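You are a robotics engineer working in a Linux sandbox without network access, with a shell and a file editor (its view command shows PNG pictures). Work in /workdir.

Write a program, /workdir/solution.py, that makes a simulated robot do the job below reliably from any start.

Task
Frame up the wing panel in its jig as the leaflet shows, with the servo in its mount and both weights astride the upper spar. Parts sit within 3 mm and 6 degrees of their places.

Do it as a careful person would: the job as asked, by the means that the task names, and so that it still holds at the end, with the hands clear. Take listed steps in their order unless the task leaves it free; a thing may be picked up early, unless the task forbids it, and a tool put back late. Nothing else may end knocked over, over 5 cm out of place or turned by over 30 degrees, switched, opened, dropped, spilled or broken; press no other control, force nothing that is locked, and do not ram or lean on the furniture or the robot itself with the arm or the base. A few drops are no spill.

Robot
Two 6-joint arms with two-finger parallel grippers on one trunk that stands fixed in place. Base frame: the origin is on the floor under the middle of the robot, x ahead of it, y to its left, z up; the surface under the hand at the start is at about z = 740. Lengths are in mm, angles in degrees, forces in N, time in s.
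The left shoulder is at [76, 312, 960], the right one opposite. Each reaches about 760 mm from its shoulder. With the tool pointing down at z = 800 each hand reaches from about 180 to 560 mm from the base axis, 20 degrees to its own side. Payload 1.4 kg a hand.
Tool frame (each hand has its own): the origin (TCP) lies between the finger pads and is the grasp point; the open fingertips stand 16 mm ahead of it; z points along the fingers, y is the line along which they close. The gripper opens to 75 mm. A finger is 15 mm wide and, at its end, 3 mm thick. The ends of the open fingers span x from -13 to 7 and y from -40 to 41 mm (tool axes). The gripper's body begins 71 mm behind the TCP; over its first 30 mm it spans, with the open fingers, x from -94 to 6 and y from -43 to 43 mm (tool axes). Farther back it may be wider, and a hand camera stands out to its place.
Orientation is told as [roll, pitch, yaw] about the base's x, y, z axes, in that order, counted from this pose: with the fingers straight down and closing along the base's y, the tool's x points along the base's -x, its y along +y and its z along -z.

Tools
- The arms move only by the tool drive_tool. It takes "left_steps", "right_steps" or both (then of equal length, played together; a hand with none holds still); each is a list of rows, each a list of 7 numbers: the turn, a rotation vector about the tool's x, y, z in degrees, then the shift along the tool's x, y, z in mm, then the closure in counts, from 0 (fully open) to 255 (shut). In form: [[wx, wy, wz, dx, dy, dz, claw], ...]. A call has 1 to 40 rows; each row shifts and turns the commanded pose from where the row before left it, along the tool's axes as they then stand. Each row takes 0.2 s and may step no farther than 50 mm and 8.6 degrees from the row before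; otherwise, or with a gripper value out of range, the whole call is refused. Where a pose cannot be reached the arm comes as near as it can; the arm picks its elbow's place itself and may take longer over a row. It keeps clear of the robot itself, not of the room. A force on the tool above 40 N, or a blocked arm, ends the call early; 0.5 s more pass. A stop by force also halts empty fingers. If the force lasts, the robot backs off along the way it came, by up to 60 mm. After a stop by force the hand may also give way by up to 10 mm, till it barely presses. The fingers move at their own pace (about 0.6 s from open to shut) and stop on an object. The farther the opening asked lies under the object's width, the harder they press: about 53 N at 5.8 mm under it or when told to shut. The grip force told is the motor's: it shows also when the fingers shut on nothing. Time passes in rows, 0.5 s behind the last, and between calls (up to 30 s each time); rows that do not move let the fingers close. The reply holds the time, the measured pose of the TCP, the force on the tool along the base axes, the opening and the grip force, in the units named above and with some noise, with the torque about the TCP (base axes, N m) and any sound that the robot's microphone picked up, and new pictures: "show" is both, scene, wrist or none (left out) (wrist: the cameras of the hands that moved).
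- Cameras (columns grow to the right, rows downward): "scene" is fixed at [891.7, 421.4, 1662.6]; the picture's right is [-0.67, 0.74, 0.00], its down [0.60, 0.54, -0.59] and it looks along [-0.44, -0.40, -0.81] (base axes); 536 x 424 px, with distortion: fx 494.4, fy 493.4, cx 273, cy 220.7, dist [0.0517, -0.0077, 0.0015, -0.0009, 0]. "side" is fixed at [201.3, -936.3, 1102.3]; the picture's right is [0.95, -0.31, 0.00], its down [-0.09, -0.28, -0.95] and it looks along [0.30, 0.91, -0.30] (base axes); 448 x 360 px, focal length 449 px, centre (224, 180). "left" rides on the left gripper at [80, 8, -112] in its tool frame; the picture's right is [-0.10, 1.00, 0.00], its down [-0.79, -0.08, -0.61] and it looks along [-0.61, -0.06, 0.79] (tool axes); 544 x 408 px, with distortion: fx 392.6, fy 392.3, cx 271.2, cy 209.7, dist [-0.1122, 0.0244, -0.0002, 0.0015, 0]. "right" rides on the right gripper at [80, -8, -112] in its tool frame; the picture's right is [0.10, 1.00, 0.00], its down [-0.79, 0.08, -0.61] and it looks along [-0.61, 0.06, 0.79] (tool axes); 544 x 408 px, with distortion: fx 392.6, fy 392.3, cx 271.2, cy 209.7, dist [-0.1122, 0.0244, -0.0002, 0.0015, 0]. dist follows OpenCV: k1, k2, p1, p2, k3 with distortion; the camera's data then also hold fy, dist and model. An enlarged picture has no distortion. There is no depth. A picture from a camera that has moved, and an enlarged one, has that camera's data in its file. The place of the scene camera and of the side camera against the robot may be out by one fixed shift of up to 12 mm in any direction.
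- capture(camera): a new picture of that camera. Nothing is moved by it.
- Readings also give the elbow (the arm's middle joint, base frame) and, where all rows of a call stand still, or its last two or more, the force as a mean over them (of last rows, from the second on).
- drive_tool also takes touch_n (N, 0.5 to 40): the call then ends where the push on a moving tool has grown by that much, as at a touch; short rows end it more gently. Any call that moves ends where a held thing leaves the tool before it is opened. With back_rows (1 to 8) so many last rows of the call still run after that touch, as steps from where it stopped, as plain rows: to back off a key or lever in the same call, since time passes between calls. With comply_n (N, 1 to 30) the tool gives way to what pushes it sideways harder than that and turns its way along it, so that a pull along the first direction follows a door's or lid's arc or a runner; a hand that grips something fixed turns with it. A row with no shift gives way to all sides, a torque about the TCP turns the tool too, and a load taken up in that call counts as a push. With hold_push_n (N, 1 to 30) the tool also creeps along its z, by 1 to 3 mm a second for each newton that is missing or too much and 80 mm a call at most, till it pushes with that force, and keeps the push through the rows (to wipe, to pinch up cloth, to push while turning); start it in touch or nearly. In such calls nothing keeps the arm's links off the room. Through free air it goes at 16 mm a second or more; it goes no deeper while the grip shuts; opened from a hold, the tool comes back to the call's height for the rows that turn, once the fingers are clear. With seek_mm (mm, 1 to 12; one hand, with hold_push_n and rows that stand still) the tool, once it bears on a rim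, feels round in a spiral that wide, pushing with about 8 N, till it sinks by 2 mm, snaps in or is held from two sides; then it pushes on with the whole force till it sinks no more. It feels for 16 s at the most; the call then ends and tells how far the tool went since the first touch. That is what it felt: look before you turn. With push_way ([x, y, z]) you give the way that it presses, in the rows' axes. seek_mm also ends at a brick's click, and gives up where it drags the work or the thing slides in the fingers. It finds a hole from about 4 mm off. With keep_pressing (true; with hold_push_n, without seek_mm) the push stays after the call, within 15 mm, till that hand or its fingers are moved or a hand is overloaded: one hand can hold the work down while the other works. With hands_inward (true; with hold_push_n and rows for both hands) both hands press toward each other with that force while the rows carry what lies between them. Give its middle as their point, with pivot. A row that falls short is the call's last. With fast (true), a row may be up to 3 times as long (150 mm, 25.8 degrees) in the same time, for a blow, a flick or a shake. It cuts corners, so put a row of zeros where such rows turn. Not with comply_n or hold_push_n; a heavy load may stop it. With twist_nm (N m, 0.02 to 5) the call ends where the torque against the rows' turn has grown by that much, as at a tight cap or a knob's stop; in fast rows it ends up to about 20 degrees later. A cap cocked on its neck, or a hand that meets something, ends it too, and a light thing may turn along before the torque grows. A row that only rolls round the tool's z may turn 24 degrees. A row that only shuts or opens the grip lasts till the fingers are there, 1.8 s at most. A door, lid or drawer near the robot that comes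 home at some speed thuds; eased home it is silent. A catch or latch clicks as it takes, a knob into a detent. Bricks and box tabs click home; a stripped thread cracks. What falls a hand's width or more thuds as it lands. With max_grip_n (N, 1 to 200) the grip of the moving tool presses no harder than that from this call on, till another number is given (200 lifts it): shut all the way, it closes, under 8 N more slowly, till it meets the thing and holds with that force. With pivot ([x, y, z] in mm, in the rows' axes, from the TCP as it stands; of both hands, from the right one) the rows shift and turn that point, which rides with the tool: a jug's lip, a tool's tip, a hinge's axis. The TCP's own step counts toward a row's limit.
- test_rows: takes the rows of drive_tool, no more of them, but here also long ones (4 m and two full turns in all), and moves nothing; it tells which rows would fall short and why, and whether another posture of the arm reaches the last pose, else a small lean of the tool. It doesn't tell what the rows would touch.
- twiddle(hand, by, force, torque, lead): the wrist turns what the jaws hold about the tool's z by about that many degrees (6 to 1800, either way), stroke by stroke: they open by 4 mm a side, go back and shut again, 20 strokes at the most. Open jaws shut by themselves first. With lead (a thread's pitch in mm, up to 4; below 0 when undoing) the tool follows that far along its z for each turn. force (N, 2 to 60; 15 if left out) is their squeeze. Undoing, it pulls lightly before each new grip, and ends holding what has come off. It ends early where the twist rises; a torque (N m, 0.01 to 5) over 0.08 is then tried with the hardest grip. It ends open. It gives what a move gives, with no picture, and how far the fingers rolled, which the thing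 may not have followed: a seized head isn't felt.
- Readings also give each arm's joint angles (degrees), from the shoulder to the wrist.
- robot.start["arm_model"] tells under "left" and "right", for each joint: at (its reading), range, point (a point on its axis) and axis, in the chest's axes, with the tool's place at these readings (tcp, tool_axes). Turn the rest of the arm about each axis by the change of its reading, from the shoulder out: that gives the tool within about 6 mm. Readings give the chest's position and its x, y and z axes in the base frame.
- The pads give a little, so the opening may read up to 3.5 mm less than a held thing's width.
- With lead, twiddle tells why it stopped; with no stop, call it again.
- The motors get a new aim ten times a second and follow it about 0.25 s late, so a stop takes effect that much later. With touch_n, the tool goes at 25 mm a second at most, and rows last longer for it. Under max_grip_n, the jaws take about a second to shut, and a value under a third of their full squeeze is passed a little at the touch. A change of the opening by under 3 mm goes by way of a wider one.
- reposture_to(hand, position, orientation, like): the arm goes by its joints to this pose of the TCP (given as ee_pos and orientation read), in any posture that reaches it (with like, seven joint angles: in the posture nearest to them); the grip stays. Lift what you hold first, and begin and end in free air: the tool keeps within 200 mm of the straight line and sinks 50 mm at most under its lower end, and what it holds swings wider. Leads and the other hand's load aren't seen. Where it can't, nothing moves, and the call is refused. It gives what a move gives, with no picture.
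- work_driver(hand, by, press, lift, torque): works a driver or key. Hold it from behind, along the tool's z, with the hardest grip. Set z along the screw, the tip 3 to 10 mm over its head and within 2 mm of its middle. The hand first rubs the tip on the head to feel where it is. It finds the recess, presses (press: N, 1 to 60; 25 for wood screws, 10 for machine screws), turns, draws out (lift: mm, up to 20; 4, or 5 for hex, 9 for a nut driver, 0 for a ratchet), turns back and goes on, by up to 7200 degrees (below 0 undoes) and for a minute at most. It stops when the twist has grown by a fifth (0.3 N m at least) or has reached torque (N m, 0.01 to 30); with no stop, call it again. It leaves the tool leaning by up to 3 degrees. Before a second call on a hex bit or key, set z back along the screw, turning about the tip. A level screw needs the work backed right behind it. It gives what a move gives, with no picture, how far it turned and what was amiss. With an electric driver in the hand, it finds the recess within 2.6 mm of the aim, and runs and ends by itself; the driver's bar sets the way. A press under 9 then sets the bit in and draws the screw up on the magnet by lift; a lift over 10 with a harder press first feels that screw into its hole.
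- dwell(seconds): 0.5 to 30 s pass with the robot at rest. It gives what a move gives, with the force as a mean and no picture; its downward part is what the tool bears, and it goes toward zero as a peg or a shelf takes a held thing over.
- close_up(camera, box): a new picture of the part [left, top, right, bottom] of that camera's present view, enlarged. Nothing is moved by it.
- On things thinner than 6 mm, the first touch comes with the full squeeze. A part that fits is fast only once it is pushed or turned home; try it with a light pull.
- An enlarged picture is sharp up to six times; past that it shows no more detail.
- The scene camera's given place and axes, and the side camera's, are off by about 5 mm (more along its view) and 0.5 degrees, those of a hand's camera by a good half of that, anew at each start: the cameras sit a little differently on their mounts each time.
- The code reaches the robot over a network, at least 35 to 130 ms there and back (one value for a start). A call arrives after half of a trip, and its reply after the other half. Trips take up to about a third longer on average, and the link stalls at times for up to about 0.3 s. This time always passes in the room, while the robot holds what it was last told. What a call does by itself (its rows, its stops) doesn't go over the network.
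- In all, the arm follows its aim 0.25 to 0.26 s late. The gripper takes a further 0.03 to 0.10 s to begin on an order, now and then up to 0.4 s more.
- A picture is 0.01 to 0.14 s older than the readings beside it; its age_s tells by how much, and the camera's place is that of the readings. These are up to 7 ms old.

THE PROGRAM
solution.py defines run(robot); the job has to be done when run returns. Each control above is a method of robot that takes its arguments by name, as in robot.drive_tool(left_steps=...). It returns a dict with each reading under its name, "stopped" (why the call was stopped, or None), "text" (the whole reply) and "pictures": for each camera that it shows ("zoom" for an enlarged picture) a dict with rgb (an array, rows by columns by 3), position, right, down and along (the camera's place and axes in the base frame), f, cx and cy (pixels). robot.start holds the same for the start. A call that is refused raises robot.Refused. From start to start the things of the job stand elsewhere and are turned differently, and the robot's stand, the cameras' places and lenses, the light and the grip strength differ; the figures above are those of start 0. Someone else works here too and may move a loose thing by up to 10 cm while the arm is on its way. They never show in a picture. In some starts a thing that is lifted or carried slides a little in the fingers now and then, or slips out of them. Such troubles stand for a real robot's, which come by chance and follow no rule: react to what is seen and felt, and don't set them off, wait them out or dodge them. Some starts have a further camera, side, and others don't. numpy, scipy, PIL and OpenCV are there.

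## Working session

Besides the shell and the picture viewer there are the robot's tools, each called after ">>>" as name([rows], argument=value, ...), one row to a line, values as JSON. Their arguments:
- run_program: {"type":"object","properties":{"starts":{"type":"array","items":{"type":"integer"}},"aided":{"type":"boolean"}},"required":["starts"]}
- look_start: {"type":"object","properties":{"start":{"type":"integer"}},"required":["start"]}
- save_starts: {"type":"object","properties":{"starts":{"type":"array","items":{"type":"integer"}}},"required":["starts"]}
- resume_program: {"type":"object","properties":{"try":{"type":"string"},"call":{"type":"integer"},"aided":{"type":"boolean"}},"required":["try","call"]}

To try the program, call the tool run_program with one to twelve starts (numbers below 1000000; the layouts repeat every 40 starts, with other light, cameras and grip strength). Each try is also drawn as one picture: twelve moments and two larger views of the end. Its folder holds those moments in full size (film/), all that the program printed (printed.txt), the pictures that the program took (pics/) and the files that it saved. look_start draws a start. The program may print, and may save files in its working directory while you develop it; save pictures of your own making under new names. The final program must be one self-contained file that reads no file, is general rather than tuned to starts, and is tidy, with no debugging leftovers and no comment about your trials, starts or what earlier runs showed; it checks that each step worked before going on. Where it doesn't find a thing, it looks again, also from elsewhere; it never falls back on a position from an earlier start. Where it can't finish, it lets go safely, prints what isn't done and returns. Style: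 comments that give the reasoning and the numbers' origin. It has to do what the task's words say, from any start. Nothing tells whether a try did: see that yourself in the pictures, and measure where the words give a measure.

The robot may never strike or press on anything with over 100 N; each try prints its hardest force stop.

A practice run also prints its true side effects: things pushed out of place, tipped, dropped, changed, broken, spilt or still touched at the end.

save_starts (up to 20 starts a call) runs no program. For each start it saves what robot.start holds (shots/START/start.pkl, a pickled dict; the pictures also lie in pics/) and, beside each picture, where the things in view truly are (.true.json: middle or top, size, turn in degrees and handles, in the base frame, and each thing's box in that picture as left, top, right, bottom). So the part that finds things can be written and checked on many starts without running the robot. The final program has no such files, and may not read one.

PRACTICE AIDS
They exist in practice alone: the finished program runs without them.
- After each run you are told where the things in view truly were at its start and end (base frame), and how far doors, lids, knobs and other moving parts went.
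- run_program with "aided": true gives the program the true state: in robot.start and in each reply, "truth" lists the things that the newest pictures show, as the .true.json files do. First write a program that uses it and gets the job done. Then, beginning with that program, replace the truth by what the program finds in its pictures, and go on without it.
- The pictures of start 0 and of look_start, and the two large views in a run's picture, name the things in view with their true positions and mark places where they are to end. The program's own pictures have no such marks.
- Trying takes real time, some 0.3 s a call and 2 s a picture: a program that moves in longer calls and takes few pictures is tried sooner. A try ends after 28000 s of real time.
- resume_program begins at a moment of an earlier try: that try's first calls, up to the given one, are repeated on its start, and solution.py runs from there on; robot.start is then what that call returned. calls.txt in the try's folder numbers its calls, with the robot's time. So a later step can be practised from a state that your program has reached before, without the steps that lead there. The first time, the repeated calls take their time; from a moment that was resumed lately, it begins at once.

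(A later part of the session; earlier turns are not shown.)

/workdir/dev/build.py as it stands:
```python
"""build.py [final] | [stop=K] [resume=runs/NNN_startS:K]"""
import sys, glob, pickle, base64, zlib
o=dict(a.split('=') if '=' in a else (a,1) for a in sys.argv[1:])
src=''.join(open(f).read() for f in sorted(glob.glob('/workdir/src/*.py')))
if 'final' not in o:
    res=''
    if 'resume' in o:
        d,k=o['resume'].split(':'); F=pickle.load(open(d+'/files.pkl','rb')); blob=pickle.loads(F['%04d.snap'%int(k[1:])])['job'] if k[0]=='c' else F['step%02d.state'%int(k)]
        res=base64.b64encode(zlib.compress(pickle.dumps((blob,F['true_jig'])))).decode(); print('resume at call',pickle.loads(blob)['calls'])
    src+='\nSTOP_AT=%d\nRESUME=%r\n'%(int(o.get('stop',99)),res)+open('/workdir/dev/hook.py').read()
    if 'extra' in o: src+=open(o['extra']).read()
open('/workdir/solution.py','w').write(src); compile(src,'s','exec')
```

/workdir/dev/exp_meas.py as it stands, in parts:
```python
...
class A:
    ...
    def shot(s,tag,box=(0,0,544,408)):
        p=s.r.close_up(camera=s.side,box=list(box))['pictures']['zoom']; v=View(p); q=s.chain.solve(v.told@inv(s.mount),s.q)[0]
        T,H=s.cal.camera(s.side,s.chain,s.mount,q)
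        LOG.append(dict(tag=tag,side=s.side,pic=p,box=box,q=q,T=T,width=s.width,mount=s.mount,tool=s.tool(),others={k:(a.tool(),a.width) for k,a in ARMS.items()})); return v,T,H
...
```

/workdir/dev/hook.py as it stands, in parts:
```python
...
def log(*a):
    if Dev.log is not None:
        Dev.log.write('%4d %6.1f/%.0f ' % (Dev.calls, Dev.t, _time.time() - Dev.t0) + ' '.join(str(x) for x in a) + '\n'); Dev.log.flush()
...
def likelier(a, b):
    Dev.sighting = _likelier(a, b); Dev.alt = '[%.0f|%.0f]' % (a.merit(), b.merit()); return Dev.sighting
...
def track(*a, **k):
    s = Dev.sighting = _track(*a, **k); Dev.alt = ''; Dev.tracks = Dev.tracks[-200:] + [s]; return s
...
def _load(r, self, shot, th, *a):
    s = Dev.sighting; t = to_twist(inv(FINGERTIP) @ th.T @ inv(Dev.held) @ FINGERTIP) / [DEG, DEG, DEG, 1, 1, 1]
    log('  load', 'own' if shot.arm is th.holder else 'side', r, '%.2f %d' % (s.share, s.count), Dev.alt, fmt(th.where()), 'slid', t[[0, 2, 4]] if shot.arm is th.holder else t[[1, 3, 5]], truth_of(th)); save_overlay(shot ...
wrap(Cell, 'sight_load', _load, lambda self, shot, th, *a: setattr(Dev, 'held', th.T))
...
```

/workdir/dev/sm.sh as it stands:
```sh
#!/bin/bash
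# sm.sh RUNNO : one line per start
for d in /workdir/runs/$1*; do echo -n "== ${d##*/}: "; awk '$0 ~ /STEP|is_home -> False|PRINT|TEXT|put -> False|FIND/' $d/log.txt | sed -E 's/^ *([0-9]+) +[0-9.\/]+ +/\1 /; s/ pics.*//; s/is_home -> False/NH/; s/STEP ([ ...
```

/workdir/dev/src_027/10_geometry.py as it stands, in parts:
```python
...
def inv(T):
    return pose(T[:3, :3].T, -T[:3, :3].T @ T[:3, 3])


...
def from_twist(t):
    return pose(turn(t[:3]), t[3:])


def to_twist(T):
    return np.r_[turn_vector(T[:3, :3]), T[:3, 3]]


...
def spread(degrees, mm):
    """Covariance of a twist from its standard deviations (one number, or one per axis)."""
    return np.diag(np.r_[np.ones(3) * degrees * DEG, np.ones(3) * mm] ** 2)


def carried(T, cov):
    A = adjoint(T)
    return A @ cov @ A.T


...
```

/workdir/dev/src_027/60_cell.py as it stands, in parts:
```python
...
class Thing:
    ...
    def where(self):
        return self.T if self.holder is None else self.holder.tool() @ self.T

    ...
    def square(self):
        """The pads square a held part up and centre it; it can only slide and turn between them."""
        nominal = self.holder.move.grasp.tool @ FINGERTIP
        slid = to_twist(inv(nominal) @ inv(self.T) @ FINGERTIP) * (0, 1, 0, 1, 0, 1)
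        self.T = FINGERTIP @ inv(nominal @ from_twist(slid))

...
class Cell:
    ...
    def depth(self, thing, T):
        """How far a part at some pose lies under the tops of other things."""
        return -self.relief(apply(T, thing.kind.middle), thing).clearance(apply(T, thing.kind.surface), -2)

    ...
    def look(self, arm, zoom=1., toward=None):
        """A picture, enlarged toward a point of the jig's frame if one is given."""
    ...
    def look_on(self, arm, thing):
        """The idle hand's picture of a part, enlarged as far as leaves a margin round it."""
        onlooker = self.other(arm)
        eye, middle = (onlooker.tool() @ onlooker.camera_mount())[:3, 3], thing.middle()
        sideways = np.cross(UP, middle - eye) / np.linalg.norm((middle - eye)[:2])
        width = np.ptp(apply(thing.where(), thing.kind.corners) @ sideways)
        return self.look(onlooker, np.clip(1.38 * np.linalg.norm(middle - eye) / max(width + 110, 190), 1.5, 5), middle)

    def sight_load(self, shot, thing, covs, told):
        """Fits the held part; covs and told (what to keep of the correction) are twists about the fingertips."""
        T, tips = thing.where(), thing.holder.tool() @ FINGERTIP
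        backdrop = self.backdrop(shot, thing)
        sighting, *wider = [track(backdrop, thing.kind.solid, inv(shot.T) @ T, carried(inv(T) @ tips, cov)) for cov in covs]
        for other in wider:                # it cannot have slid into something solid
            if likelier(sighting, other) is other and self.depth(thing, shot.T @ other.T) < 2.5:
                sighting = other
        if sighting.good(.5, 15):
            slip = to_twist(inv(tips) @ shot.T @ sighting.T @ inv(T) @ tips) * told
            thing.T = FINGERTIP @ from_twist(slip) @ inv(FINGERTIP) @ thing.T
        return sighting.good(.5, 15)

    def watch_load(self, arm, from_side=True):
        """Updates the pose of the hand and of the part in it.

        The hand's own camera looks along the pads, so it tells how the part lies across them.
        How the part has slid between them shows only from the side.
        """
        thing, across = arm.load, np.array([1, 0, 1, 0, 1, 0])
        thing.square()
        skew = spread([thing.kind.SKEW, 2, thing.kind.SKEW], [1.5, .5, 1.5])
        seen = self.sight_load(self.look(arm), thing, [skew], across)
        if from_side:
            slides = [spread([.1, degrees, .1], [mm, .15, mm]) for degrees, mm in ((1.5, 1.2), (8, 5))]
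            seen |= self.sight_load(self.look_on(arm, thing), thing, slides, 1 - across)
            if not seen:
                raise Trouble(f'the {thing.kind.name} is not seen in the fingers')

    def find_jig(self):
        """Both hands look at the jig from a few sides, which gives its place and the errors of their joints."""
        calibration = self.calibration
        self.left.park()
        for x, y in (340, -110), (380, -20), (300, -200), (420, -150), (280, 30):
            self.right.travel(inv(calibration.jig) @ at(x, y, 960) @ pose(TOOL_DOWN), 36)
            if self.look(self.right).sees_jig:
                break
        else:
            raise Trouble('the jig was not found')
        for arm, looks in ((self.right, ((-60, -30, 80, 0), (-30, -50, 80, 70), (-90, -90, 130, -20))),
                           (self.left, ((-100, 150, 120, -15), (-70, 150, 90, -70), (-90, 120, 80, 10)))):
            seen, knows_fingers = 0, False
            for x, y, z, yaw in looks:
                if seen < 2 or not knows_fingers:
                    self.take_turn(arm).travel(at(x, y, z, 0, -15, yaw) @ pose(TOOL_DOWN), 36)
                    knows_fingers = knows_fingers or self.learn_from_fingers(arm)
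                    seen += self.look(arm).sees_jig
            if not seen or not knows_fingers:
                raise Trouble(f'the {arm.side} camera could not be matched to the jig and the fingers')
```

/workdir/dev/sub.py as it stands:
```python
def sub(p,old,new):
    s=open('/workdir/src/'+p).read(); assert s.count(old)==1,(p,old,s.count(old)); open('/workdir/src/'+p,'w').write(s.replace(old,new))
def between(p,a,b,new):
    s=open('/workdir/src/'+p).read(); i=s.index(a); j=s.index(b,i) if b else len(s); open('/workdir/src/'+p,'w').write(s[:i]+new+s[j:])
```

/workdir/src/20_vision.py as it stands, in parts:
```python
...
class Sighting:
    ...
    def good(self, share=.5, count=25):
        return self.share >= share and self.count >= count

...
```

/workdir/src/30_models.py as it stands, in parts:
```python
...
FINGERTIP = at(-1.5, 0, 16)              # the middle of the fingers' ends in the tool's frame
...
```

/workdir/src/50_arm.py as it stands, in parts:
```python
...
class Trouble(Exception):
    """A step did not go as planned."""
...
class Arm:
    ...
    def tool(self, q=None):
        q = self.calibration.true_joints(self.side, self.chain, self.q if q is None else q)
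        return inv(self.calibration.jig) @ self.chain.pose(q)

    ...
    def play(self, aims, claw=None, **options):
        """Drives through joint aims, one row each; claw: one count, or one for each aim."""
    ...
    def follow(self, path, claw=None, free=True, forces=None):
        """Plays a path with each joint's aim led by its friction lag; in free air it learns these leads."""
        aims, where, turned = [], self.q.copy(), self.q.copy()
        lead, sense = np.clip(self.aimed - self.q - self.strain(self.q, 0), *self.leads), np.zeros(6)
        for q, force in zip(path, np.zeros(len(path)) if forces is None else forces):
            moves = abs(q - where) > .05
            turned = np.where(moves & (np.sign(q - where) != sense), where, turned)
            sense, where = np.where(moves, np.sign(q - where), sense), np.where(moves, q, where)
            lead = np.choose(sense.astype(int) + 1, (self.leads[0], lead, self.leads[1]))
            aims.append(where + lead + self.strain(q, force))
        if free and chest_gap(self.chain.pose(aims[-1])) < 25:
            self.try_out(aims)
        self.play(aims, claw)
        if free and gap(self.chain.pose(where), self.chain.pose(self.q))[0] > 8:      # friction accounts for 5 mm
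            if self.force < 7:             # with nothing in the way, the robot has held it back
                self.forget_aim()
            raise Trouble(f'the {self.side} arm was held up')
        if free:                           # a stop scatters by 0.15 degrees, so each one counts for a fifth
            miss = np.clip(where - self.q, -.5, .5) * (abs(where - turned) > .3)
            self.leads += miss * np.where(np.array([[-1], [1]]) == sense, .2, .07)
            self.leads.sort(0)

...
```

```bash
cd /workdir; cat > /tmp/e.py <<'E'
exec(open('/workdir/dev/sub.py').read())
between('60_cell.py','    def sight_load(self','    def find_jig(self','''    def sight_load(self, shot, thing, covs, told):
        """Fits the held part and gives the fit's covariance, or None.

        These, and told (what to keep of the correction), are about twists at the fingertips.
        """
        T, tips = thing.where(), thing.holder.tool() @ FINGERTIP
        backdrop = self.backdrop(shot, thing)
        sighting, *wider = [track(backdrop, thing.kind.solid, inv(shot.T) @ T, carried(inv(T) @ tips, cov))
                            for cov in covs]
        for other in wider:                # it cannot have slid into something solid
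            if likelier(sighting, other) is other and self.depth(thing, shot.T @ other.T) < 2.5:
                sighting = other
        if not sighting.good(.5, 15):
            return None
        slip = to_twist(inv(tips) @ shot.T @ sighting.T @ inv(T) @ tips) * told
        thing.T = FINGERTIP @ from_twist(slip) @ inv(FINGERTIP) @ thing.T
        return carried(inv(tips) @ T, sighting.cov)

    def watch_load(self, arm, from_side=True):
        """Updates the pose of the hand and of the part in it.

        The hand's own camera looks along the pads, so it tells how the part lies across them.
        How the part has slid between them shows from the side; a block needs both views for that.
        """
        thing, slide = arm.load, np.array([0, 1, 0, 1, 0, 1])
        both, skew = isinstance(thing.kind, Block) and from_side, thing.kind.SKEW
        thing.square()
        loose = spread([skew, 3, skew], [2.5, .5, 2.5]) if both else spread([skew, 2, skew], [1.5, .5, 1.5])
        known = self.sight_load(self.look(arm), thing, [loose], 1 if both else 1 - slide)
        if from_side:
            left, slips = 0, ((1.5, 1.2), (8, 5))      # degrees and mm: a small slip and a large one
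            if both and known is not None:
                left, slips = known * np.outer(slide, slide), ((.7, .4), (5, 1))
            covs = [spread([.1, degrees, .1], [mm, .15, mm]) + left * wide for (degrees, mm), wide in zip(slips, (1, 9))]
            if self.sight_load(self.look_on(arm, thing), thing, covs, slide) is None and known is None:
                raise Trouble(f'the {thing.kind.name} is not seen in the fingers')

''')
sub('50_arm.py','''        self.play(aims, claw)
        if free and gap''','''        self.play(aims, claw)
        if free and self.load is not None and self.load.kind.kg:       # a weight swings on for a second
            self.play(aims[-1:] * 3)
        if free and gap''')
s=open('dev/hook.py').read()
s=s.replace("log('  load', 'own' if shot.arm is th.holder else 'side', r,","log('  load', 'own' if shot.arm is th.holder else 'side', r is not None,").replace("t[[0, 2, 4]] if shot.arm is th.holder else t[[1, 3, 5]]","t if shot.arm is th.holder else t[[1, 3, 5]]")
open('dev/hook.py','w').write(s)
E
python3 /tmp/e.py; python3 dev/build.py; cat /tmp/mc1.txt /tmp/mc2.txt; ps aux | grep mc.py | head
```

```text
<sys>:0: UserWarning: Gimbal lock detected. Setting third angle to zero since it is not possible to uniquely determine all angles.
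ok  (np.int64(517), np.int64(-110)) servo base x 366 at(-153,-155,-8.0,-82,90,0) tilt 90 R(-1,-0,16.6)p10 y-45 c4.2>-141,-114 R(-3,-0,15.2)p40 y-90 c5.1>-150,-105 R(0,0,18.5)p0 y-90 c2.7 11s
ok  (np.int64(417), np.int64(-160)) servo base x 257 at(-147,64,-8.0,-168,90,0) tilt 90 R(-1,-0,17.2)p20 y90 c4.1>-150,-2 R(-3,-0,15.2)p40 y-90 c5.4>-150,-105 R(0,0,18.6)p15 y-90 c4.1 6s
ok  (np.int64(467), np.int64(-10)) servo base x 261 at(-195,19,-2.8,-178,-51,-178) tilt 129 R(2,0,18.7)p33 y90 c7.7>-150,-92T R(1,0,14.2)p43 y-90 c5.9>-150,-109T R(0,0,18.6)p-15 y90 c4.1 3s
ok  (np.int64(417), np.int64(-60)) servo base x 245 at(-159,-61,-8.0,166,90,0) tilt 90 R(-1,-0,17.2)p20 y90 c4.3>-150,-2 R(-3,-0,15.2)p40 y-90 c5.6>-150,-105 R(0,0,18.6)p15 y-90 c5.0 6s
ok  (np.int64(417), np.int64(-60)) servo base x 274 at(-133,317,-8.0,-41,-90,0) tilt 90 L(0,0,16.0)p0 y-90 c4.2>-150,-28 R(1,0,14.2)p-43 y90 c6.4>-150,-19T R(-0,-0,18.6)p15 y90 c4.8 5s
BAD (np.int64(417), np.int64(-110)) servo base x 207 at(-204,-199,-10.0,-117,61,3) tilt 103 FAIL 1s
ok  (np.int64(467), np.int64(-10)) servo base x 299 at(-181,122,-8.0,167,-90,0) tilt 90 L(1,0,16.6)p-10 y-90 c3.9>-150,88 R(3,0,15.2)p40 y-90 c5.4>-150,-105 R(0,0,18.6)p-15 y90 c4.1 10s
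ok  (np.int64(467), np.int64(-160)) servo base x 330 at(-124,85,-8.0,162,90,0) tilt 90 R(-1,-0,14.8)p-20 y90 c3.8>-150,88 R(-2,-0,13.3)p40 y-90 c5.2>-150,-105 R(0,0,18.5)p0 y-90 c2.5 10s
ok  (np.int64(417), np.int64(-60)) servo base x 245 at(-164,-185,-8.0,127,90,0) tilt 90 R(-1,-0,16.6)p10 y90 c4.0>-150,-2 R(-3,-0,15.2)p40 y-90 c5.6>-150,-105 R(0,0,18.6)p15 y-90 c5.0 5s
ok  (np.int64(517), np.int64(-160)) servo base x 321 at(-184,179,-8.0,-147,90,0) tilt 90 L(-1,-0,14.8)p-20 y-0 c3.9>-137,165 R(-3,-0,15.2)p40 y135 c5.2>-150,-15 R(0,0,18.5)p0 y90 c2.7 11s
BAD (np.int64(417), np.int64(-110)) servo base x 221 at(-198,168,-8.0,97,-90,0) tilt 90 FAIL 1s
BAD (np.int64(417), np.int64(-110)) servo base x 212 at(-211,93,-12.2,-70,-64,-174) tilt 81 FAIL 1s
ok  (np.int64(517), np.int64(-10)) servo base x 310 at(-199,422,-5.5,-142,-50,180) tilt 120 L(1,0,18.2)p40 y90 c3.9>-150,238 R(3,0,15.2)p40 y135 c5.3>-150,-105 R(0,0,18.6)p15 y-90 c6.0 8s
ok  (np.int64(417), np.int64(-10)) servo base x 273 at(-139,165,-8.0,111,90,0) tilt 90 R(-3,-0,15.2)p40 y-90 c5.5>-150,-105 R(-1,0,12.6)p10 y0 c1.8>-150,-15 R(0,0,18.5)p0 y90 c2.5 3s
ok  (np.int64(517), np.int64(-160)) servo base x 307 at(-203,193,-8.7,130,-58,180) tilt 110 R(1,0,17.8)p-30 y90 c3.9>-150,92 L(2,0,13.3)p23 y45 c7.1>-147,108T R(0,0,18.5)p0 y-90 c2.5 7s
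ok  (np.int64(467), np.int64(-110)) servo base x 258 at(-200,51,-4.8,-162,-48,-175) tilt 130 L(2,0,19.0)p26 y45 c9.0>-142,53T R(2,0,13.3)p40 y-90 c5.5>-150,-105 R(0,0,18.5)p0 y90 c2.4 3s
fails 3 of 30
agent     9533  0.0  0.0   4320  2668 ?        S    22:27   0:00 grep mc.py
```

```bash
cd /workdir; timeout 500 python3 dev/fake.py 467 -110 name=0 drop=mount:6 2>&1 | tail -5; dev/sm.sh fake0; cat /tmp/mc1.txt
```

```text
[378] the right arm stopped short: stopped in row 15 (right hand): the held thing left the tool
[378] the mount has left the fingers
[484] The panel is framed up.
calls 484 pics 226 t 1005 real 108
in place: 19 of 19
== fake0: 21 S0;40 S1;56 TEXT SIM fingers hit;57 TEXT SIM fingers hit;58 S2;74 S3;93 S4;112 S5;130 TEXT SIM fingers hit;131 TEXT SIM fingers hit;132 S6;169 S7;206 S8;225 S9;241 S10;260 TEXT SIM fingers hit;262 S11;288 S12;305 S13;325 S14;344 S15;344 FIND;349 FIND;362 FIND;367 FIND;378 TEXT SIM dropped at (-148.7 91.7 -14.0|0.0 0.0 86.9);378 the right arm : the held thing left the tool;378 the mount has left the fingers;379 FIND;402 S16;419 S17;438 S18;484 The panel is framed up.;
fails 0 of 40
```

>>> run_program(starts=[120,130,132,133,136,138,139,123,125,127,126,124], aided=true)

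```text
start 120: the program ran to its end; ended at 1147 s after 549 calls; force stops 0; side effects: none; picture: runs/030_start120/film.png
truly, at the start (base frame, mm): brown root rib middle [502.0, 197.0, 766.0], turned -90.0 degrees; brown root rib middle [502.0, 337.0, 766.0], turned -90.0 degrees; balsa rib middle [502.0, 365.0, 766.0], turned -90.0 degrees; balsa rib middle [502.0, 141.0, 766.0], turned -90.0 degrees; orange servo rib middle [502.0, 281.0, 766.0], turned -90.0 degrees; orange servo rib middle [502.0, 169.0, 766.0], turned -90.0 degrees; balsa rib middle [502.0, 253.0, 766.0], turned -90.0 degrees; balsa rib middle [502.0, 309.0, 766.0], turned -90.0 degrees; balsa rib middle [502.0, 225.0, 766.0], turned -90.0 degrees; spruce spar middle [432.0, -282.0, 768.0], turned 0.0 degrees; spruce spar middle [432.0, -356.0, 768.0], turned 0.0 degrees; carbon spar middle [432.0, -319.0, 767.0], turned 0.0 degrees; carbon spar middle [432.0, -393.0, 767.0], turned 0.0 degrees; leading edge strip middle [432.0, -430.0, 770.0], turned 0.0 degrees; trailing edge strip middle [432.0, -474.0, 768.0], turned 0.0 degrees; servo mount middle [264.0, -239.0, 757.0], turned 40.0 degrees
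truly, at the end (base frame, mm): brown root rib middle [466.0, 92.0, 780.0], turned -90.0 degrees; brown root rib middle [466.0, 54.0, 780.0], turned -90.0 degrees; balsa rib middle [466.0, 16.0, 780.0], turned -90.0 degrees; balsa rib middle [466.0, -212.0, 780.0], turned -90.0 degrees; orange servo rib middle [466.0, -60.0, 780.0], turned -90.0 degrees; orange servo rib middle [466.0, -98.0, 780.0], turned -90.0 degrees; balsa rib middle [466.0, -136.0, 780.0], turned -90.0 degrees; balsa rib middle [466.0, -22.0, 780.0], turned -90.0 degrees; balsa rib middle [466.0, -174.0, 780.0], turned -90.0 degrees; spruce spar middle [442.0, -61.0, 770.0], turned 90.0 degrees; spruce spar middle [441.0, -60.0, 790.0], turned 90.0 degrees; carbon spar middle [411.0, -59.0, 786.0], turned 90.0 degrees; carbon spar middle [498.0, -59.0, 783.0], turned 90.0 degrees; leading edge strip middle [385.0, -59.0, 772.0], turned -90.0 degrees; trailing edge strip middle [556.0, -60.0, 770.0], turned -90.0 degrees; servo mount middle [471.0, -78.0, 781.0], turned 90.0 degrees
[415] the left arm was held up
[549] The panel is framed up.
calls 549 pics 246 t 1147 real 1936

start 130: the program ran to its end; ended at 2957 s after 1363 calls; force stops 0; side effects: none; picture: runs/030_start130/film.png
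truly, at the start (base frame, mm): brown root rib middle [452.0, 147.0, 766.0], turned -90.0 degrees; brown root rib middle [452.0, 287.0, 766.0], turned -90.0 degrees; balsa rib middle [452.0, 315.0, 766.0], turned -90.0 degrees; balsa rib middle [452.0, 91.0, 766.0], turned -90.0 degrees; orange servo rib middle [452.0, 231.0, 766.0], turned -90.0 degrees; orange servo rib middle [452.0, 119.0, 766.0], turned -90.0 degrees; balsa rib middle [452.0, 203.0, 766.0], turned -90.0 degrees; balsa rib middle [452.0, 259.0, 766.0], turned -90.0 degrees; balsa rib middle [452.0, 175.0, 766.0], turned -90.0 degrees; spruce spar middle [382.0, -332.0, 768.0], turned 0.0 degrees; spruce spar middle [382.0, -406.0, 768.0], turned 0.0 degrees; carbon spar middle [382.0, -369.0, 767.0], turned 0.0 degrees; carbon spar middle [382.0, -443.0, 767.0], turned 0.0 degrees; leading edge strip middle [382.0, -480.0, 770.0], turned 0.0 degrees; trailing edge strip middle [382.0, -524.0, 768.0], turned 0.0 degrees; servo mount middle [211.0, 191.0, 754.0], turned 85.0 degrees
truly, at the end (base frame, mm): brown root rib middle [416.0, 43.0, 780.0], turned -90.0 degrees; brown root rib middle [417.0, 5.0, 780.0], turned -90.0 degrees; balsa rib middle [417.0, -33.0, 780.0], turned -90.0 degrees; balsa rib middle [417.0, -262.0, 780.0], turned -90.0 degrees; orange servo rib middle [417.0, -109.0, 780.0], turned -90.0 degrees; orange servo rib middle [417.0, -147.0, 780.0], turned -90.0 degrees; balsa rib middle [417.0, -185.0, 780.0], turned -90.0 degrees; balsa rib middle [417.0, -71.0, 780.0], turned -90.0 degrees; balsa rib middle [417.0, -224.0, 780.0], turned -90.0 degrees; spruce spar middle [392.0, -110.0, 770.0], turned 90.0 degrees; spruce spar middle [392.0, -109.0, 790.0],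 turned 90.0 degrees; carbon spar middle [362.0, -110.0, 786.0], turned 90.0 degrees; carbon spar middle [449.0, -110.0, 783.0], turned 90.0 degrees; leading edge strip middle [336.0, -109.0, 772.0], turned -90.0 degrees; trailing edge strip middle [506.0, -110.0, 770.0], turned -90.0 degrees; servo mount middle [421.0, -128.0, 781.0], turned 89.0 degrees
[558] the right arm would come too near the robot itself
[559] the right arm would come too near the robot itself
[560] the right arm would come too near the robot itself
[561] the right arm would come too near the robot itself
[562] the right arm would come too near the robot itself
[563] the right arm would come too near the robot itself
[563] the weight would not go in
[580] the right arm stopped short: stopped in row 18 (right hand): the held thing left the tool; the commanded pose is now the measured one
[580] the weight has left the fingers
[877] the weight is not where it was
[878] the weight would not go in
[899] the weight is not where it was
[1065] the weight is not where it was
[1071] the weight is not where it was
[1137] the weight is not seen in the fingers
[1144] the weight would not go in
[1167] the weight is not where it was
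[1331] the weight is not where it was
[1338] the weight is not where it was
[1349] the weight is not where it was
[1350] the weight would not go in
[1363] Not done: weight by the tip
calls 1363 pics 591 t 2957 real 7434

start 132: the program ran to its end; ended at 1166 s after 527 calls; force stops 0; side effects: none; picture: runs/030_start132/film.png
truly, at the start (base frame, mm): brown root rib middle [502.0, 97.0, 766.0], turned -90.0 degrees; brown root rib middle [502.0, 237.0, 766.0], turned -90.0 degrees; balsa rib middle [502.0, 265.0, 766.0], turned -90.0 degrees; balsa rib middle [502.0, 41.0, 766.0], turned -90.0 degrees; orange servo rib middle [502.0, 181.0, 766.0], turned -90.0 degrees; orange servo rib middle [502.0, 69.0, 766.0], turned -90.0 degrees; balsa rib middle [502.0, 153.0, 766.0], turned -90.0 degrees; balsa rib middle [502.0, 209.0, 766.0], turned -90.0 degrees; balsa rib middle [502.0, 125.0, 766.0], turned -90.0 degrees; spruce spar middle [432.0, -382.0, 768.0], turned 0.0 degrees; spruce spar middle [432.0, -456.0, 768.0], turned 0.0 degrees; carbon spar middle [432.0, -419.0, 767.0], turned 0.0 degrees; carbon spar middle [432.0, -493.0, 767.0], turned 0.0 degrees; leading edge strip middle [432.0, -530.0, 770.0], turned 0.0 degrees; trailing edge strip middle [432.0, -574.0, 768.0], turned 0.0 degrees; servo mount middle [366.0, 265.0, 757.0], turned -5.0 degrees
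truly, at the end (base frame, mm): brown root rib middle [431.0, -12.0, 789.0], turned -84.0 degrees; brown root rib middle [436.0, -50.0, 789.0], turned -81.0 degrees; balsa rib middle [441.0, -88.0, 788.0], turned -82.0 degrees; balsa rib middle [471.0, -313.0, 786.0], turned -89.0 degrees; orange servo rib middle [447.0, -141.0, 776.0], turned 0.0 degrees; orange servo rib middle [464.0, -224.0, 774.0], turned -180.0 degrees; balsa rib middle [462.0, -239.0, 787.0], turned -87.0 degrees; balsa rib middle [446.0, -125.0, 788.0], turned -80.0 degrees; balsa rib middle [467.0, -277.0, 786.0], turned -87.0 degrees; spruce spar middle [442.0, -159.0, 770.0], turned 90.0 degrees; spruce spar middle [427.0, -160.0, 800.0], turned 98.0 degrees; carbon spar middle [398.0, -173.0, 798.0], turned 98.0 degrees; carbon spar middle [483.0, -158.0, 788.0], turned 98.0 degrees; leading edge strip middle [386.0, -160.0, 774.0], turned -90.0 degrees; trailing edge strip middle [550.0, -160.0, 770.0], turned -87.0 degrees; servo mount middle [460.0, -179.0, 782.0], turned -85.0 degrees
[489] the mount has moved
[498] the mount has moved
[501] the mount is not where it was
[502] the mount would not go in
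[526] the leading edge is out of place under other parts
[527] Not done: leading edge, trailing edge, front carbon spar, rear carbon spar, upper spar, servo mount, servo, weight by the root, weight by the tip
calls 527 pics 243 t 1166 real 1925

start 133: the program ran to its end; ended at 1052 s after 489 calls; force stops 0; side effects: none; picture: runs/030_start133/film.png
truly, at the start (base frame, mm): brown root rib middle [502.0, 247.0, 766.0], turned -90.0 degrees; brown root rib middle [502.0, 387.0, 766.0], turned -90.0 degrees; balsa rib middle [502.0, 415.0, 766.0], turned -90.0 degrees; balsa rib middle [502.0, 191.0, 766.0], turned -90.0 degrees; orange servo rib middle [502.0, 331.0, 766.0], turned -90.0 degrees; orange servo rib middle [502.0, 219.0, 766.0], turned -90.0 degrees; balsa rib middle [502.0, 303.0, 766.0], turned -90.0 degrees; balsa rib middle [502.0, 359.0, 766.0], turned -90.0 degrees; balsa rib middle [502.0, 275.0, 766.0], turned -90.0 degrees; spruce spar middle [432.0, -232.0, 768.0], turned 0.0 degrees; spruce spar middle [432.0, -306.0, 768.0], turned 0.0 degrees; carbon spar middle [432.0, -269.0, 767.0], turned 0.0 degrees; carbon spar middle [432.0, -343.0, 767.0], turned 0.0 degrees; leading edge strip middle [432.0, -380.0, 770.0], turned 0.0 degrees; trailing edge strip middle [432.0, -424.0, 768.0], turned 0.0 degrees; servo mount middle [259.0, 204.0, 754.0], turned -116.0 degrees
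truly, at the end (base frame, mm): brown root rib middle [466.0, 142.0, 780.0], turned -90.0 degrees; brown root rib middle [466.0, 104.0, 780.0], turned -90.0 degrees; balsa rib middle [466.0, 66.0, 780.0], turned -90.0 degrees; balsa rib middle [466.0, -162.0, 780.0], turned -90.0 degrees; orange servo rib middle [466.0, -10.0, 780.0], turned -90.0 degrees; orange servo rib middle [466.0, -48.0, 780.0], turned -90.0 degrees; balsa rib middle [466.0, -86.0, 780.0], turned -90.0 degrees; balsa rib middle [466.0, 28.0, 780.0], turned -90.0 degrees; balsa rib middle [466.0, -124.0, 780.0], turned -90.0 degrees; spruce spar middle [442.0, -10.0, 770.0], turned 90.0 degrees; spruce spar middle [441.0, -9.0, 790.0], turned 90.0 degrees; carbon spar middle [411.0, -10.0, 786.0], turned 90.0 degrees; carbon spar middle [498.0, -10.0, 783.0], turned 90.0 degrees; leading edge strip middle [385.0, -9.0, 772.0], turned -90.0 degrees; trailing edge strip middle [556.0, -10.0, 770.0], turned -90.0 degrees; servo mount middle [471.0, -29.0, 781.0], turned -90.0 degrees
[418] the right arm cannot reach [  5. -21.  52.]
[489] The panel is framed up.
calls 489 pics 222 t 1052 real 1787

start 136: the program ran to its end; ended at 1224 s after 607 calls; force stops 0; side effects: none; picture: runs/030_start136/film.png
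truly, at the start (base frame, mm): brown root rib middle [552.0, 247.0, 766.0], turned -90.0 degrees; brown root rib middle [552.0, 387.0, 766.0], turned -90.0 degrees; balsa rib middle [552.0, 415.0, 766.0], turned -90.0 degrees; balsa rib middle [552.0, 191.0, 766.0], turned -90.0 degrees; orange servo rib middle [552.0, 331.0, 766.0], turned -90.0 degrees; orange servo rib middle [552.0, 219.0, 766.0], turned -90.0 degrees; balsa rib middle [552.0, 303.0, 766.0], turned -90.0 degrees; balsa rib middle [552.0, 359.0, 766.0], turned -90.0 degrees; balsa rib middle [552.0, 275.0, 766.0], turned -90.0 degrees; spruce spar middle [482.0, -232.0, 768.0], turned 0.0 degrees; spruce spar middle [482.0, -306.0, 768.0], turned 0.0 degrees; carbon spar middle [482.0, -269.0, 767.0], turned 0.0 degrees; carbon spar middle [482.0, -343.0, 767.0], turned 0.0 degrees; leading edge strip middle [482.0, -380.0, 770.0], turned 0.0 degrees; trailing edge strip middle [482.0, -424.0, 768.0], turned 0.0 degrees; servo mount middle [340.0, -64.0, 757.0], turned -105.0 degrees
truly, at the end (base frame, mm): brown root rib middle [518.0, 142.0, 780.0], turned -90.0 degrees; brown root rib middle [517.0, 104.0, 780.0], turned -90.0 degrees; balsa rib middle [517.0, 66.0, 780.0], turned -90.0 degrees; balsa rib middle [518.0, -162.0, 780.0], turned -90.0 degrees; orange servo rib middle [517.0, -10.0, 780.0], turned -90.0 degrees; orange servo rib middle [517.0, -48.0, 780.0], turned -90.0 degrees; balsa rib middle [517.0, -86.0, 780.0], turned -90.0 degrees; balsa rib middle [517.0, 28.0, 780.0], turned -90.0 degrees; balsa rib middle [517.0, -124.0, 780.0], turned -90.0 degrees; spruce spar middle [492.0, -10.0, 770.0], turned 90.0 degrees; spruce spar middle [493.0, -10.0, 790.0], turned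 90.0 degrees; carbon spar middle [462.0, -10.0, 786.0], turned 90.0 degrees; carbon spar middle [550.0, -10.0, 783.0], turned 90.0 degrees; leading edge strip middle [435.0, -11.0, 772.0], turned -90.0 degrees; trailing edge strip middle [606.0, -9.0, 770.0], turned -90.0 degrees; servo mount middle [522.0, -29.0, 781.0], turned -90.0 degrees
[607] The panel is framed up.
calls 607 pics 281 t 1224 real 2288

start 138: the program ran to its end; ended at 3440 s after 1145 calls; force stops 0; side effects: none; picture: runs/030_start138/film.png
truly, at the start (base frame, mm): brown root rib middle [452.0, 197.0, 766.0], turned -90.0 degrees; brown root rib middle [452.0, 337.0, 766.0], turned -90.0 degrees; balsa rib middle [452.0, 365.0, 766.0], turned -90.0 degrees; balsa rib middle [452.0, 141.0, 766.0], turned -90.0 degrees; orange servo rib middle [452.0, 281.0, 766.0], turned -90.0 degrees; orange servo rib middle [452.0, 169.0, 766.0], turned -90.0 degrees; balsa rib middle [452.0, 253.0, 766.0], turned -90.0 degrees; balsa rib middle [452.0, 309.0, 766.0], turned -90.0 degrees; balsa rib middle [452.0, 225.0, 766.0], turned -90.0 degrees; spruce spar middle [382.0, -282.0, 768.0], turned 0.0 degrees; spruce spar middle [382.0, -356.0, 768.0], turned 0.0 degrees; carbon spar middle [382.0, -319.0, 767.0], turned 0.0 degrees; carbon spar middle [382.0, -393.0, 767.0], turned 0.0 degrees; leading edge strip middle [382.0, -430.0, 770.0], turned 0.0 degrees; trailing edge strip middle [382.0, -474.0, 768.0], turned 0.0 degrees; servo mount middle [253.0, -71.0, 757.0], turned 145.0 degrees
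truly, at the end (base frame, mm): brown root rib middle [417.0, 92.0, 780.0], turned -90.0 degrees; brown root rib middle [417.0, 54.0, 780.0], turned -90.0 degrees; balsa rib middle [417.0, 16.0, 780.0], turned -90.0 degrees; balsa rib middle [417.0, -212.0, 780.0], turned -90.0 degrees; orange servo rib middle [417.0, -60.0, 780.0], turned -90.0 degrees; orange servo rib middle [417.0, -99.0, 780.0], turned -90.0 degrees; balsa rib middle [417.0, -136.0, 780.0], turned -90.0 degrees; balsa rib middle [417.0, -22.0, 780.0], turned -90.0 degrees; balsa rib middle [417.0, -174.0, 780.0], turned -90.0 degrees; spruce spar middle [392.0, -60.0, 770.0], turned 90.0 degrees; spruce spar middle [392.0, -59.0, 790.0], turned 90.0 degrees; carbon spar middle [362.0, -59.0, 786.0], turned 90.0 degrees; carbon spar middle [449.0, -59.0, 783.0], turned 90.0 degrees; leading edge strip middle [335.0, -60.0, 772.0], turned -90.0 degrees; trailing edge strip middle [506.0, -60.0, 770.0], turned -90.0 degrees; servo mount middle [422.0, -79.0, 782.0], turned 90.0 degrees
[481] no hand can grip the servo as it seems to lie
[573] no hand can grip the servo as it seems to lie
[673] no hand can grip the servo as it seems to lie
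[763] no hand can grip the servo as it seems to lie
[838] no hand can grip the servo as it seems to lie
[913] no hand can grip the servo as it seems to lie
[914] the servo would not go in
[993] no hand can grip the servo as it seems to lie
[1089] the left arm was held up
[1090] the left arm was held up
[1091] the left arm was held up
[1092] the left arm was held up
[1093] the left arm was held up
[1094] the left arm was held up
[1095] the left arm was held up
[1096] the left arm was held up
[1097] the left arm was held up
[1098] the left arm was held up
[1098] the servo would not go in
[1107] the left arm stopped short: stopped in row 24 (left hand): the arm was blocked (hand on the robot's body); the commanded pose is now the measured one
[1109] the left arm was held up
[1110] the left arm was held up
[1111] the left arm was held up
[1112] the left arm was held up
[1113] the left arm was held up
[1114] the left arm was held up
[1115] the left arm was held up
[1116] the left arm was held up
[1117] the left arm was held up
[1118] the left arm was held up
[1118] the servo would not go in
[1125] the left arm was held up
[1126] the left arm was held up
[1127] the left arm was held up
[1128] the left arm was held up
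[1129] the left arm was held up
[1130] the left arm was held up
[1131] the left arm was held up
[1132] the left arm was held up
[1133] the left arm was held up
[1134] the left arm was held up
[1135] the left arm was held up
[1136] the left arm was held up
[1136] the servo would not go in
[1145] Not done: servo, weight by the root, weight by the tip
calls 1145 pics 536 t 3440 real 5907

start 139: the program ran to its end; ended at 1402 s after 695 calls; force stops 0; side effects: none; picture: runs/030_start139/film.png
truly, at the start (base frame, mm): brown root rib middle [552.0, 247.0, 766.0], turned -90.0 degrees; brown root rib middle [552.0, 387.0, 766.0], turned -90.0 degrees; balsa rib middle [552.0, 415.0, 766.0], turned -90.0 degrees; balsa rib middle [552.0, 191.0, 766.0], turned -90.0 degrees; orange servo rib middle [552.0, 331.0, 766.0], turned -90.0 degrees; orange servo rib middle [552.0, 219.0, 766.0], turned -90.0 degrees; balsa rib middle [552.0, 303.0, 766.0], turned -90.0 degrees; balsa rib middle [552.0, 359.0, 766.0], turned -90.0 degrees; balsa rib middle [552.0, 275.0, 766.0], turned -90.0 degrees; spruce spar middle [482.0, -232.0, 768.0], turned 0.0 degrees; spruce spar middle [482.0, -306.0, 768.0], turned 0.0 degrees; carbon spar middle [482.0, -269.0, 767.0], turned 0.0 degrees; carbon spar middle [482.0, -343.0, 767.0], turned 0.0 degrees; leading edge strip middle [482.0, -380.0, 770.0], turned 0.0 degrees; trailing edge strip middle [482.0, -424.0, 768.0], turned 0.0 degrees; servo mount middle [363.0, 155.0, 757.0], turned 134.0 degrees
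truly, at the end (base frame, mm): brown root rib middle [516.0, 142.0, 780.0], turned -90.0 degrees; brown root rib middle [516.0, 104.0, 780.0], turned -90.0 degrees; balsa rib middle [516.0, 66.0, 780.0], turned -90.0 degrees; balsa rib middle [516.0, -162.0, 780.0], turned -90.0 degrees; orange servo rib middle [516.0, -9.0, 780.0], turned -90.0 degrees; orange servo rib middle [516.0, -48.0, 780.0], turned -90.0 degrees; balsa rib middle [516.0, -86.0, 780.0], turned -90.0 degrees; balsa rib middle [516.0, 28.0, 780.0], turned -90.0 degrees; balsa rib middle [516.0, -124.0, 780.0], turned -90.0 degrees; spruce spar middle [492.0, -10.0, 770.0], turned 90.0 degrees; spruce spar middle [491.0, -9.0, 790.0], turned 90.0 degrees; carbon spar middle [461.0, -9.0, 786.0], turned 90.0 degrees; carbon spar middle [548.0, -9.0, 783.0], turned 90.0 degrees; leading edge strip middle [435.0, -9.0, 772.0], turned -90.0 degrees; trailing edge strip middle [606.0, -10.0, 770.0], turned -90.0 degrees; servo mount middle [521.0, -29.0, 781.0], turned 90.0 degrees
[465] the left arm was held up
[475] the left arm was held up
[476] the left arm was held up
[587] the left arm was held up
[695] The panel is framed up.
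calls 695 pics 326 t 1402 real 2706

start 123: the program ran to its end; ended at 1477 s after 663 calls; force stops 0; side effects: none; picture: runs/030_start123/film.png
truly, at the start (base frame, mm): brown root rib middle [552.0, 147.0, 766.0], turned -90.0 degrees; brown root rib middle [552.0, 287.0, 766.0], turned -90.0 degrees; balsa rib middle [552.0, 315.0, 766.0], turned -90.0 degrees; balsa rib middle [552.0, 91.0, 766.0], turned -90.0 degrees; orange servo rib middle [552.0, 231.0, 766.0], turned -90.0 degrees; orange servo rib middle [552.0, 119.0, 766.0], turned -90.0 degrees; balsa rib middle [552.0, 203.0, 766.0], turned -90.0 degrees; balsa rib middle [552.0, 259.0, 766.0], turned -90.0 degrees; balsa rib middle [552.0, 175.0, 766.0], turned -90.0 degrees; spruce spar middle [482.0, -332.0, 768.0], turned 0.0 degrees; spruce spar middle [482.0, -406.0, 768.0], turned 0.0 degrees; carbon spar middle [482.0, -369.0, 767.0], turned 0.0 degrees; carbon spar middle [482.0, -443.0, 767.0], turned 0.0 degrees; leading edge strip middle [476.0, -612.0, 746.0], turned 167.0 degrees; trailing edge strip middle [482.0, -524.0, 768.0], turned 0.0 degrees; servo mount middle [326.0, -140.0, 757.0], turned -122.0 degrees
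truly, at the end (base frame, mm): brown root rib middle [518.0, 42.0, 780.0], turned -90.0 degrees; brown root rib middle [517.0, 4.0, 780.0], turned -90.0 degrees; balsa rib middle [517.0, -34.0, 780.0], turned -90.0 degrees; balsa rib middle [516.0, -262.0, 780.0], turned -90.0 degrees; orange servo rib middle [517.0, -110.0, 780.0], turned -90.0 degrees; orange servo rib middle [516.0, -148.0, 780.0], turned -90.0 degrees; balsa rib middle [516.0, -186.0, 780.0], turned -90.0 degrees; balsa rib middle [517.0, -72.0, 780.0], turned -90.0 degrees; balsa rib middle [516.0, -224.0, 780.0], turned -90.0 degrees; spruce spar middle [492.0, -110.0, 770.0], turned 90.0 degrees; spruce spar middle [492.0, -109.0, 790.0], turned 90.0 degrees; carbon spar middle [462.0, -109.0, 786.0], turned 90.0 degrees; carbon spar middle [549.0, -109.0, 783.0], turned 90.0 degrees; leading edge strip middle [435.0, -110.0, 772.0], turned -90.0 degrees; trailing edge strip middle [606.0, -110.0, 770.0], turned -90.0 degrees; servo mount middle [521.0, -129.0, 781.0], turned -90.0 degrees
[315] the leading edge is not where it was
[663] The panel is framed up.
calls 663 pics 310 t 1476 real 2269

start 125: the program ran to its end; ended at 1252 s after 579 calls; force stops 0; side effects: none; picture: runs/030_start125/film.png
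truly, at the start (base frame, mm): brown root rib middle [502.0, 97.0, 766.0], turned -90.0 degrees; brown root rib middle [502.0, 237.0, 766.0], turned -90.0 degrees; balsa rib middle [502.0, 265.0, 766.0], turned -90.0 degrees; balsa rib middle [502.0, 41.0, 766.0], turned -90.0 degrees; orange servo rib middle [502.0, 181.0, 766.0], turned -90.0 degrees; orange servo rib middle [502.0, 69.0, 766.0], turned -90.0 degrees; balsa rib middle [502.0, 153.0, 766.0], turned -90.0 degrees; balsa rib middle [502.0, 209.0, 766.0], turned -90.0 degrees; balsa rib middle [502.0, 125.0, 766.0], turned -90.0 degrees; spruce spar middle [432.0, -382.0, 768.0], turned 0.0 degrees; spruce spar middle [432.0, -456.0, 768.0], turned 0.0 degrees; carbon spar middle [432.0, -419.0, 767.0], turned 0.0 degrees; carbon spar middle [432.0, -493.0, 767.0], turned 0.0 degrees; leading edge strip middle [472.0, -693.0, 746.0], turned -7.0 degrees; trailing edge strip middle [432.0, -574.0, 768.0], turned 0.0 degrees; servo mount middle [268.0, -56.0, 757.0], turned -66.0 degrees
truly, at the end (base frame, mm): brown root rib middle [467.0, -8.0, 780.0], turned -90.0 degrees; brown root rib middle [467.0, -46.0, 780.0], turned -90.0 degrees; balsa rib middle [467.0, -84.0, 780.0], turned -90.0 degrees; balsa rib middle [466.0, -312.0, 780.0], turned -90.0 degrees; orange servo rib middle [467.0, -160.0, 780.0], turned -90.0 degrees; orange servo rib middle [466.0, -198.0, 780.0], turned -90.0 degrees; balsa rib middle [466.0, -236.0, 780.0], turned -90.0 degrees; balsa rib middle [467.0, -122.0, 780.0], turned -90.0 degrees; balsa rib middle [466.0, -274.0, 780.0], turned -90.0 degrees; spruce spar middle [442.0, -159.0, 770.0], turned 90.0 degrees; spruce spar middle [442.0, -160.0, 790.0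], turned 90.0 degrees; carbon spar middle [412.0, -159.0, 786.0], turned 90.0 degrees; carbon spar middle [499.0, -159.0, 783.0], turned 90.0 degrees; leading edge strip middle [385.0, -160.0, 772.0], turned -90.0 degrees; trailing edge strip middle [555.0, -160.0, 770.0], turned -90.0 degrees; servo mount middle [471.0, -179.0, 781.0], turned -90.0 degrees
[267] the fingers did not close on the balsa rib
[579] The panel is framed up.
calls 579 pics 263 t 1250 real 1990

start 127: the program ran to its end; ended at 1408 s after 617 calls; force stops 0; side effects: none; picture: runs/030_start127/film.png
truly, at the start (base frame, mm): brown root rib middle [552.0, 147.0, 766.0], turned -90.0 degrees; brown root rib middle [552.0, 287.0, 766.0], turned -90.0 degrees; balsa rib middle [552.0, 315.0, 766.0], turned -90.0 degrees; balsa rib middle [552.0, 91.0, 766.0], turned -90.0 degrees; orange servo rib middle [552.0, 231.0, 766.0], turned -90.0 degrees; orange servo rib middle [552.0, 119.0, 766.0], turned -90.0 degrees; balsa rib middle [552.0, 203.0, 766.0], turned -90.0 degrees; balsa rib middle [552.0, 259.0, 766.0], turned -90.0 degrees; balsa rib middle [552.0, 175.0, 766.0], turned -90.0 degrees; spruce spar middle [482.0, -332.0, 768.0], turned 0.0 degrees; spruce spar middle [482.0, -406.0, 768.0], turned 0.0 degrees; carbon spar middle [482.0, -369.0, 767.0], turned 0.0 degrees; carbon spar middle [482.0, -443.0, 767.0], turned 0.0 degrees; leading edge strip middle [482.0, -480.0, 770.0], turned 0.0 degrees; trailing edge strip middle [482.0, -524.0, 768.0], turned 0.0 degrees; servo mount middle [344.0, -262.0, 757.0], turned 9.0 degrees
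truly, at the end (base frame, mm): brown root rib middle [518.0, 42.0, 780.0], turned -90.0 degrees; brown root rib middle [518.0, 4.0, 780.0], turned -90.0 degrees; balsa rib middle [518.0, -34.0, 780.0], turned -90.0 degrees; balsa rib middle [517.0, -262.0, 780.0], turned -90.0 degrees; orange servo rib middle [518.0, -110.0, 780.0], turned -90.0 degrees; orange servo rib middle [518.0, -148.0, 780.0], turned -90.0 degrees; balsa rib middle [518.0, -186.0, 780.0], turned -90.0 degrees; balsa rib middle [518.0, -72.0, 780.0], turned -90.0 degrees; balsa rib middle [517.0, -224.0, 780.0], turned -90.0 degrees; spruce spar middle [492.0, -111.0, 770.0], turned 90.0 degrees; spruce spar middle [493.0, -110.0, 790.0], turned 90.0 degrees; carbon spar middle [463.0, -110.0, 786.0], turned 90.0 degrees; carbon spar middle [550.0, -110.0, 783.0], turned 90.0 degrees; leading edge strip middle [435.0, -109.0, 772.0], turned -90.0 degrees; trailing edge strip middle [606.0, -109.0, 770.0], turned -90.0 degrees; servo mount middle [523.0, -130.0, 781.0], turned 90.0 degrees
[493] the weight has moved
[497] the weight has moved
[526] the left arm stopped short: stopped in row 13 (left hand): the held thing left the tool; the commanded pose is now the measured one
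[526] the weight has left the fingers
[544] the left arm stopped short: stopped in row 32 (left hand): the held thing left the tool; the commanded pose is now the measured one
[544] the weight has left the fingers
[572] the weight would not go in
[617] The panel is framed up.
calls 617 pics 274 t 1407 real 2331

start 126: the program ran to its end; ended at 1162 s after 536 calls; force stops 0; side effects: none; picture: runs/030_start126/film.png
truly, at the start (base frame, mm): brown root rib middle [502.0, 97.0, 766.0], turned -90.0 degrees; brown root rib middle [502.0, 237.0, 766.0], turned -90.0 degrees; balsa rib middle [502.0, 265.0, 766.0], turned -90.0 degrees; balsa rib middle [502.0, 41.0, 766.0], turned -90.0 degrees; orange servo rib middle [502.0, 181.0, 766.0], turned -90.0 degrees; orange servo rib middle [502.0, 69.0, 766.0], turned -90.0 degrees; balsa rib middle [502.0, 153.0, 766.0], turned -90.0 degrees; balsa rib middle [502.0, 209.0, 766.0], turned -90.0 degrees; balsa rib middle [502.0, 125.0, 766.0], turned -90.0 degrees; spruce spar middle [432.0, -382.0, 768.0], turned 0.0 degrees; spruce spar middle [432.0, -456.0, 768.0], turned 0.0 degrees; carbon spar middle [432.0, -419.0, 767.0], turned 0.0 degrees; carbon spar middle [432.0, -493.0, 767.0], turned 0.0 degrees; leading edge strip middle [463.0, -650.0, 746.0], turned -176.0 degrees; trailing edge strip middle [432.0, -574.0, 768.0], turned 0.0 degrees; servo mount middle [308.0, -324.0, 757.0], turned -47.0 degrees
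truly, at the end (base frame, mm): brown root rib middle [468.0, -8.0, 780.0], turned -90.0 degrees; brown root rib middle [468.0, -46.0, 780.0], turned -90.0 degrees; balsa rib middle [468.0, -84.0, 780.0], turned -90.0 degrees; balsa rib middle [468.0, -312.0, 780.0], turned -90.0 degrees; orange servo rib middle [468.0, -160.0, 780.0], turned -90.0 degrees; orange servo rib middle [468.0, -198.0, 780.0], turned -90.0 degrees; balsa rib middle [468.0, -236.0, 780.0], turned -90.0 degrees; balsa rib middle [468.0, -122.0, 780.0], turned -90.0 degrees; balsa rib middle [468.0, -274.0, 780.0], turned -90.0 degrees; spruce spar middle [442.0, -160.0, 770.0], turned 90.0 degrees; spruce spar middle [442.0, -160.0, 790.0], turned 90.0 degrees; carbon spar middle [413.0, -160.0, 786.0], turned 90.0 degrees; carbon spar middle [500.0, -160.0, 783.0], turned 90.0 degrees; leading edge strip middle [385.0, -160.0, 772.0], turned -90.0 degrees; trailing edge strip middle [556.0, -159.0, 770.0], turned -90.0 degrees; servo mount middle [473.0, -179.0, 781.0], turned 90.0 degrees
[536] The panel is framed up.
calls 536 pics 248 t 1162 real 1908

start 124: the program ran to its end; ended at 1316 s after 611 calls; force stops 0; side effects: none; picture: runs/030_start124/film.png
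truly, at the start (base frame, mm): brown root rib middle [552.0, 147.0, 766.0], turned -90.0 degrees; brown root rib middle [552.0, 287.0, 766.0], turned -90.0 degrees; balsa rib middle [552.0, 315.0, 766.0], turned -90.0 degrees; balsa rib middle [552.0, 91.0, 766.0], turned -90.0 degrees; orange servo rib middle [552.0, 231.0, 766.0], turned -90.0 degrees; orange servo rib middle [552.0, 119.0, 766.0], turned -90.0 degrees; balsa rib middle [552.0, 203.0, 766.0], turned -90.0 degrees; balsa rib middle [552.0, 259.0, 766.0], turned -90.0 degrees; balsa rib middle [552.0, 175.0, 766.0], turned -90.0 degrees; spruce spar middle [482.0, -332.0, 768.0], turned 0.0 degrees; spruce spar middle [482.0, -406.0, 768.0], turned 0.0 degrees; carbon spar middle [482.0, -369.0, 767.0], turned 0.0 degrees; carbon spar middle [482.0, -443.0, 767.0], turned 0.0 degrees; leading edge strip middle [482.0, -480.0, 770.0], turned 0.0 degrees; trailing edge strip middle [482.0, -524.0, 768.0], turned 0.0 degrees; servo mount middle [312.0, -91.0, 756.0], turned -112.0 degrees
truly, at the end (base frame, mm): brown root rib middle [517.0, 42.0, 780.0], turned -90.0 degrees; brown root rib middle [517.0, 4.0, 780.0], turned -90.0 degrees; balsa rib middle [517.0, -34.0, 780.0], turned -90.0 degrees; balsa rib middle [517.0, -262.0, 780.0], turned -90.0 degrees; orange servo rib middle [517.0, -110.0, 780.0], turned -90.0 degrees; orange servo rib middle [517.0, -148.0, 780.0], turned -90.0 degrees; balsa rib middle [517.0, -186.0, 780.0], turned -90.0 degrees; balsa rib middle [517.0, -72.0, 780.0], turned -90.0 degrees; balsa rib middle [517.0, -224.0, 780.0], turned -90.0 degrees; spruce spar middle [492.0, -110.0, 770.0], turned 90.0 degrees; spruce spar middle [492.0, -109.0, 790.0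], turned 90.0 degrees; carbon spar middle [462.0, -109.0, 786.0], turned 90.0 degrees; carbon spar middle [549.0, -109.0, 783.0], turned 90.0 degrees; leading edge strip middle [436.0, -109.0, 772.0], turned -90.0 degrees; trailing edge strip middle [606.0, -109.0, 770.0], turned -90.0 degrees; servo mount middle [521.0, -128.0, 781.0], turned -90.0 degrees
[611] The panel is framed up.
calls 611 pics 279 t 1315 real 2312
```

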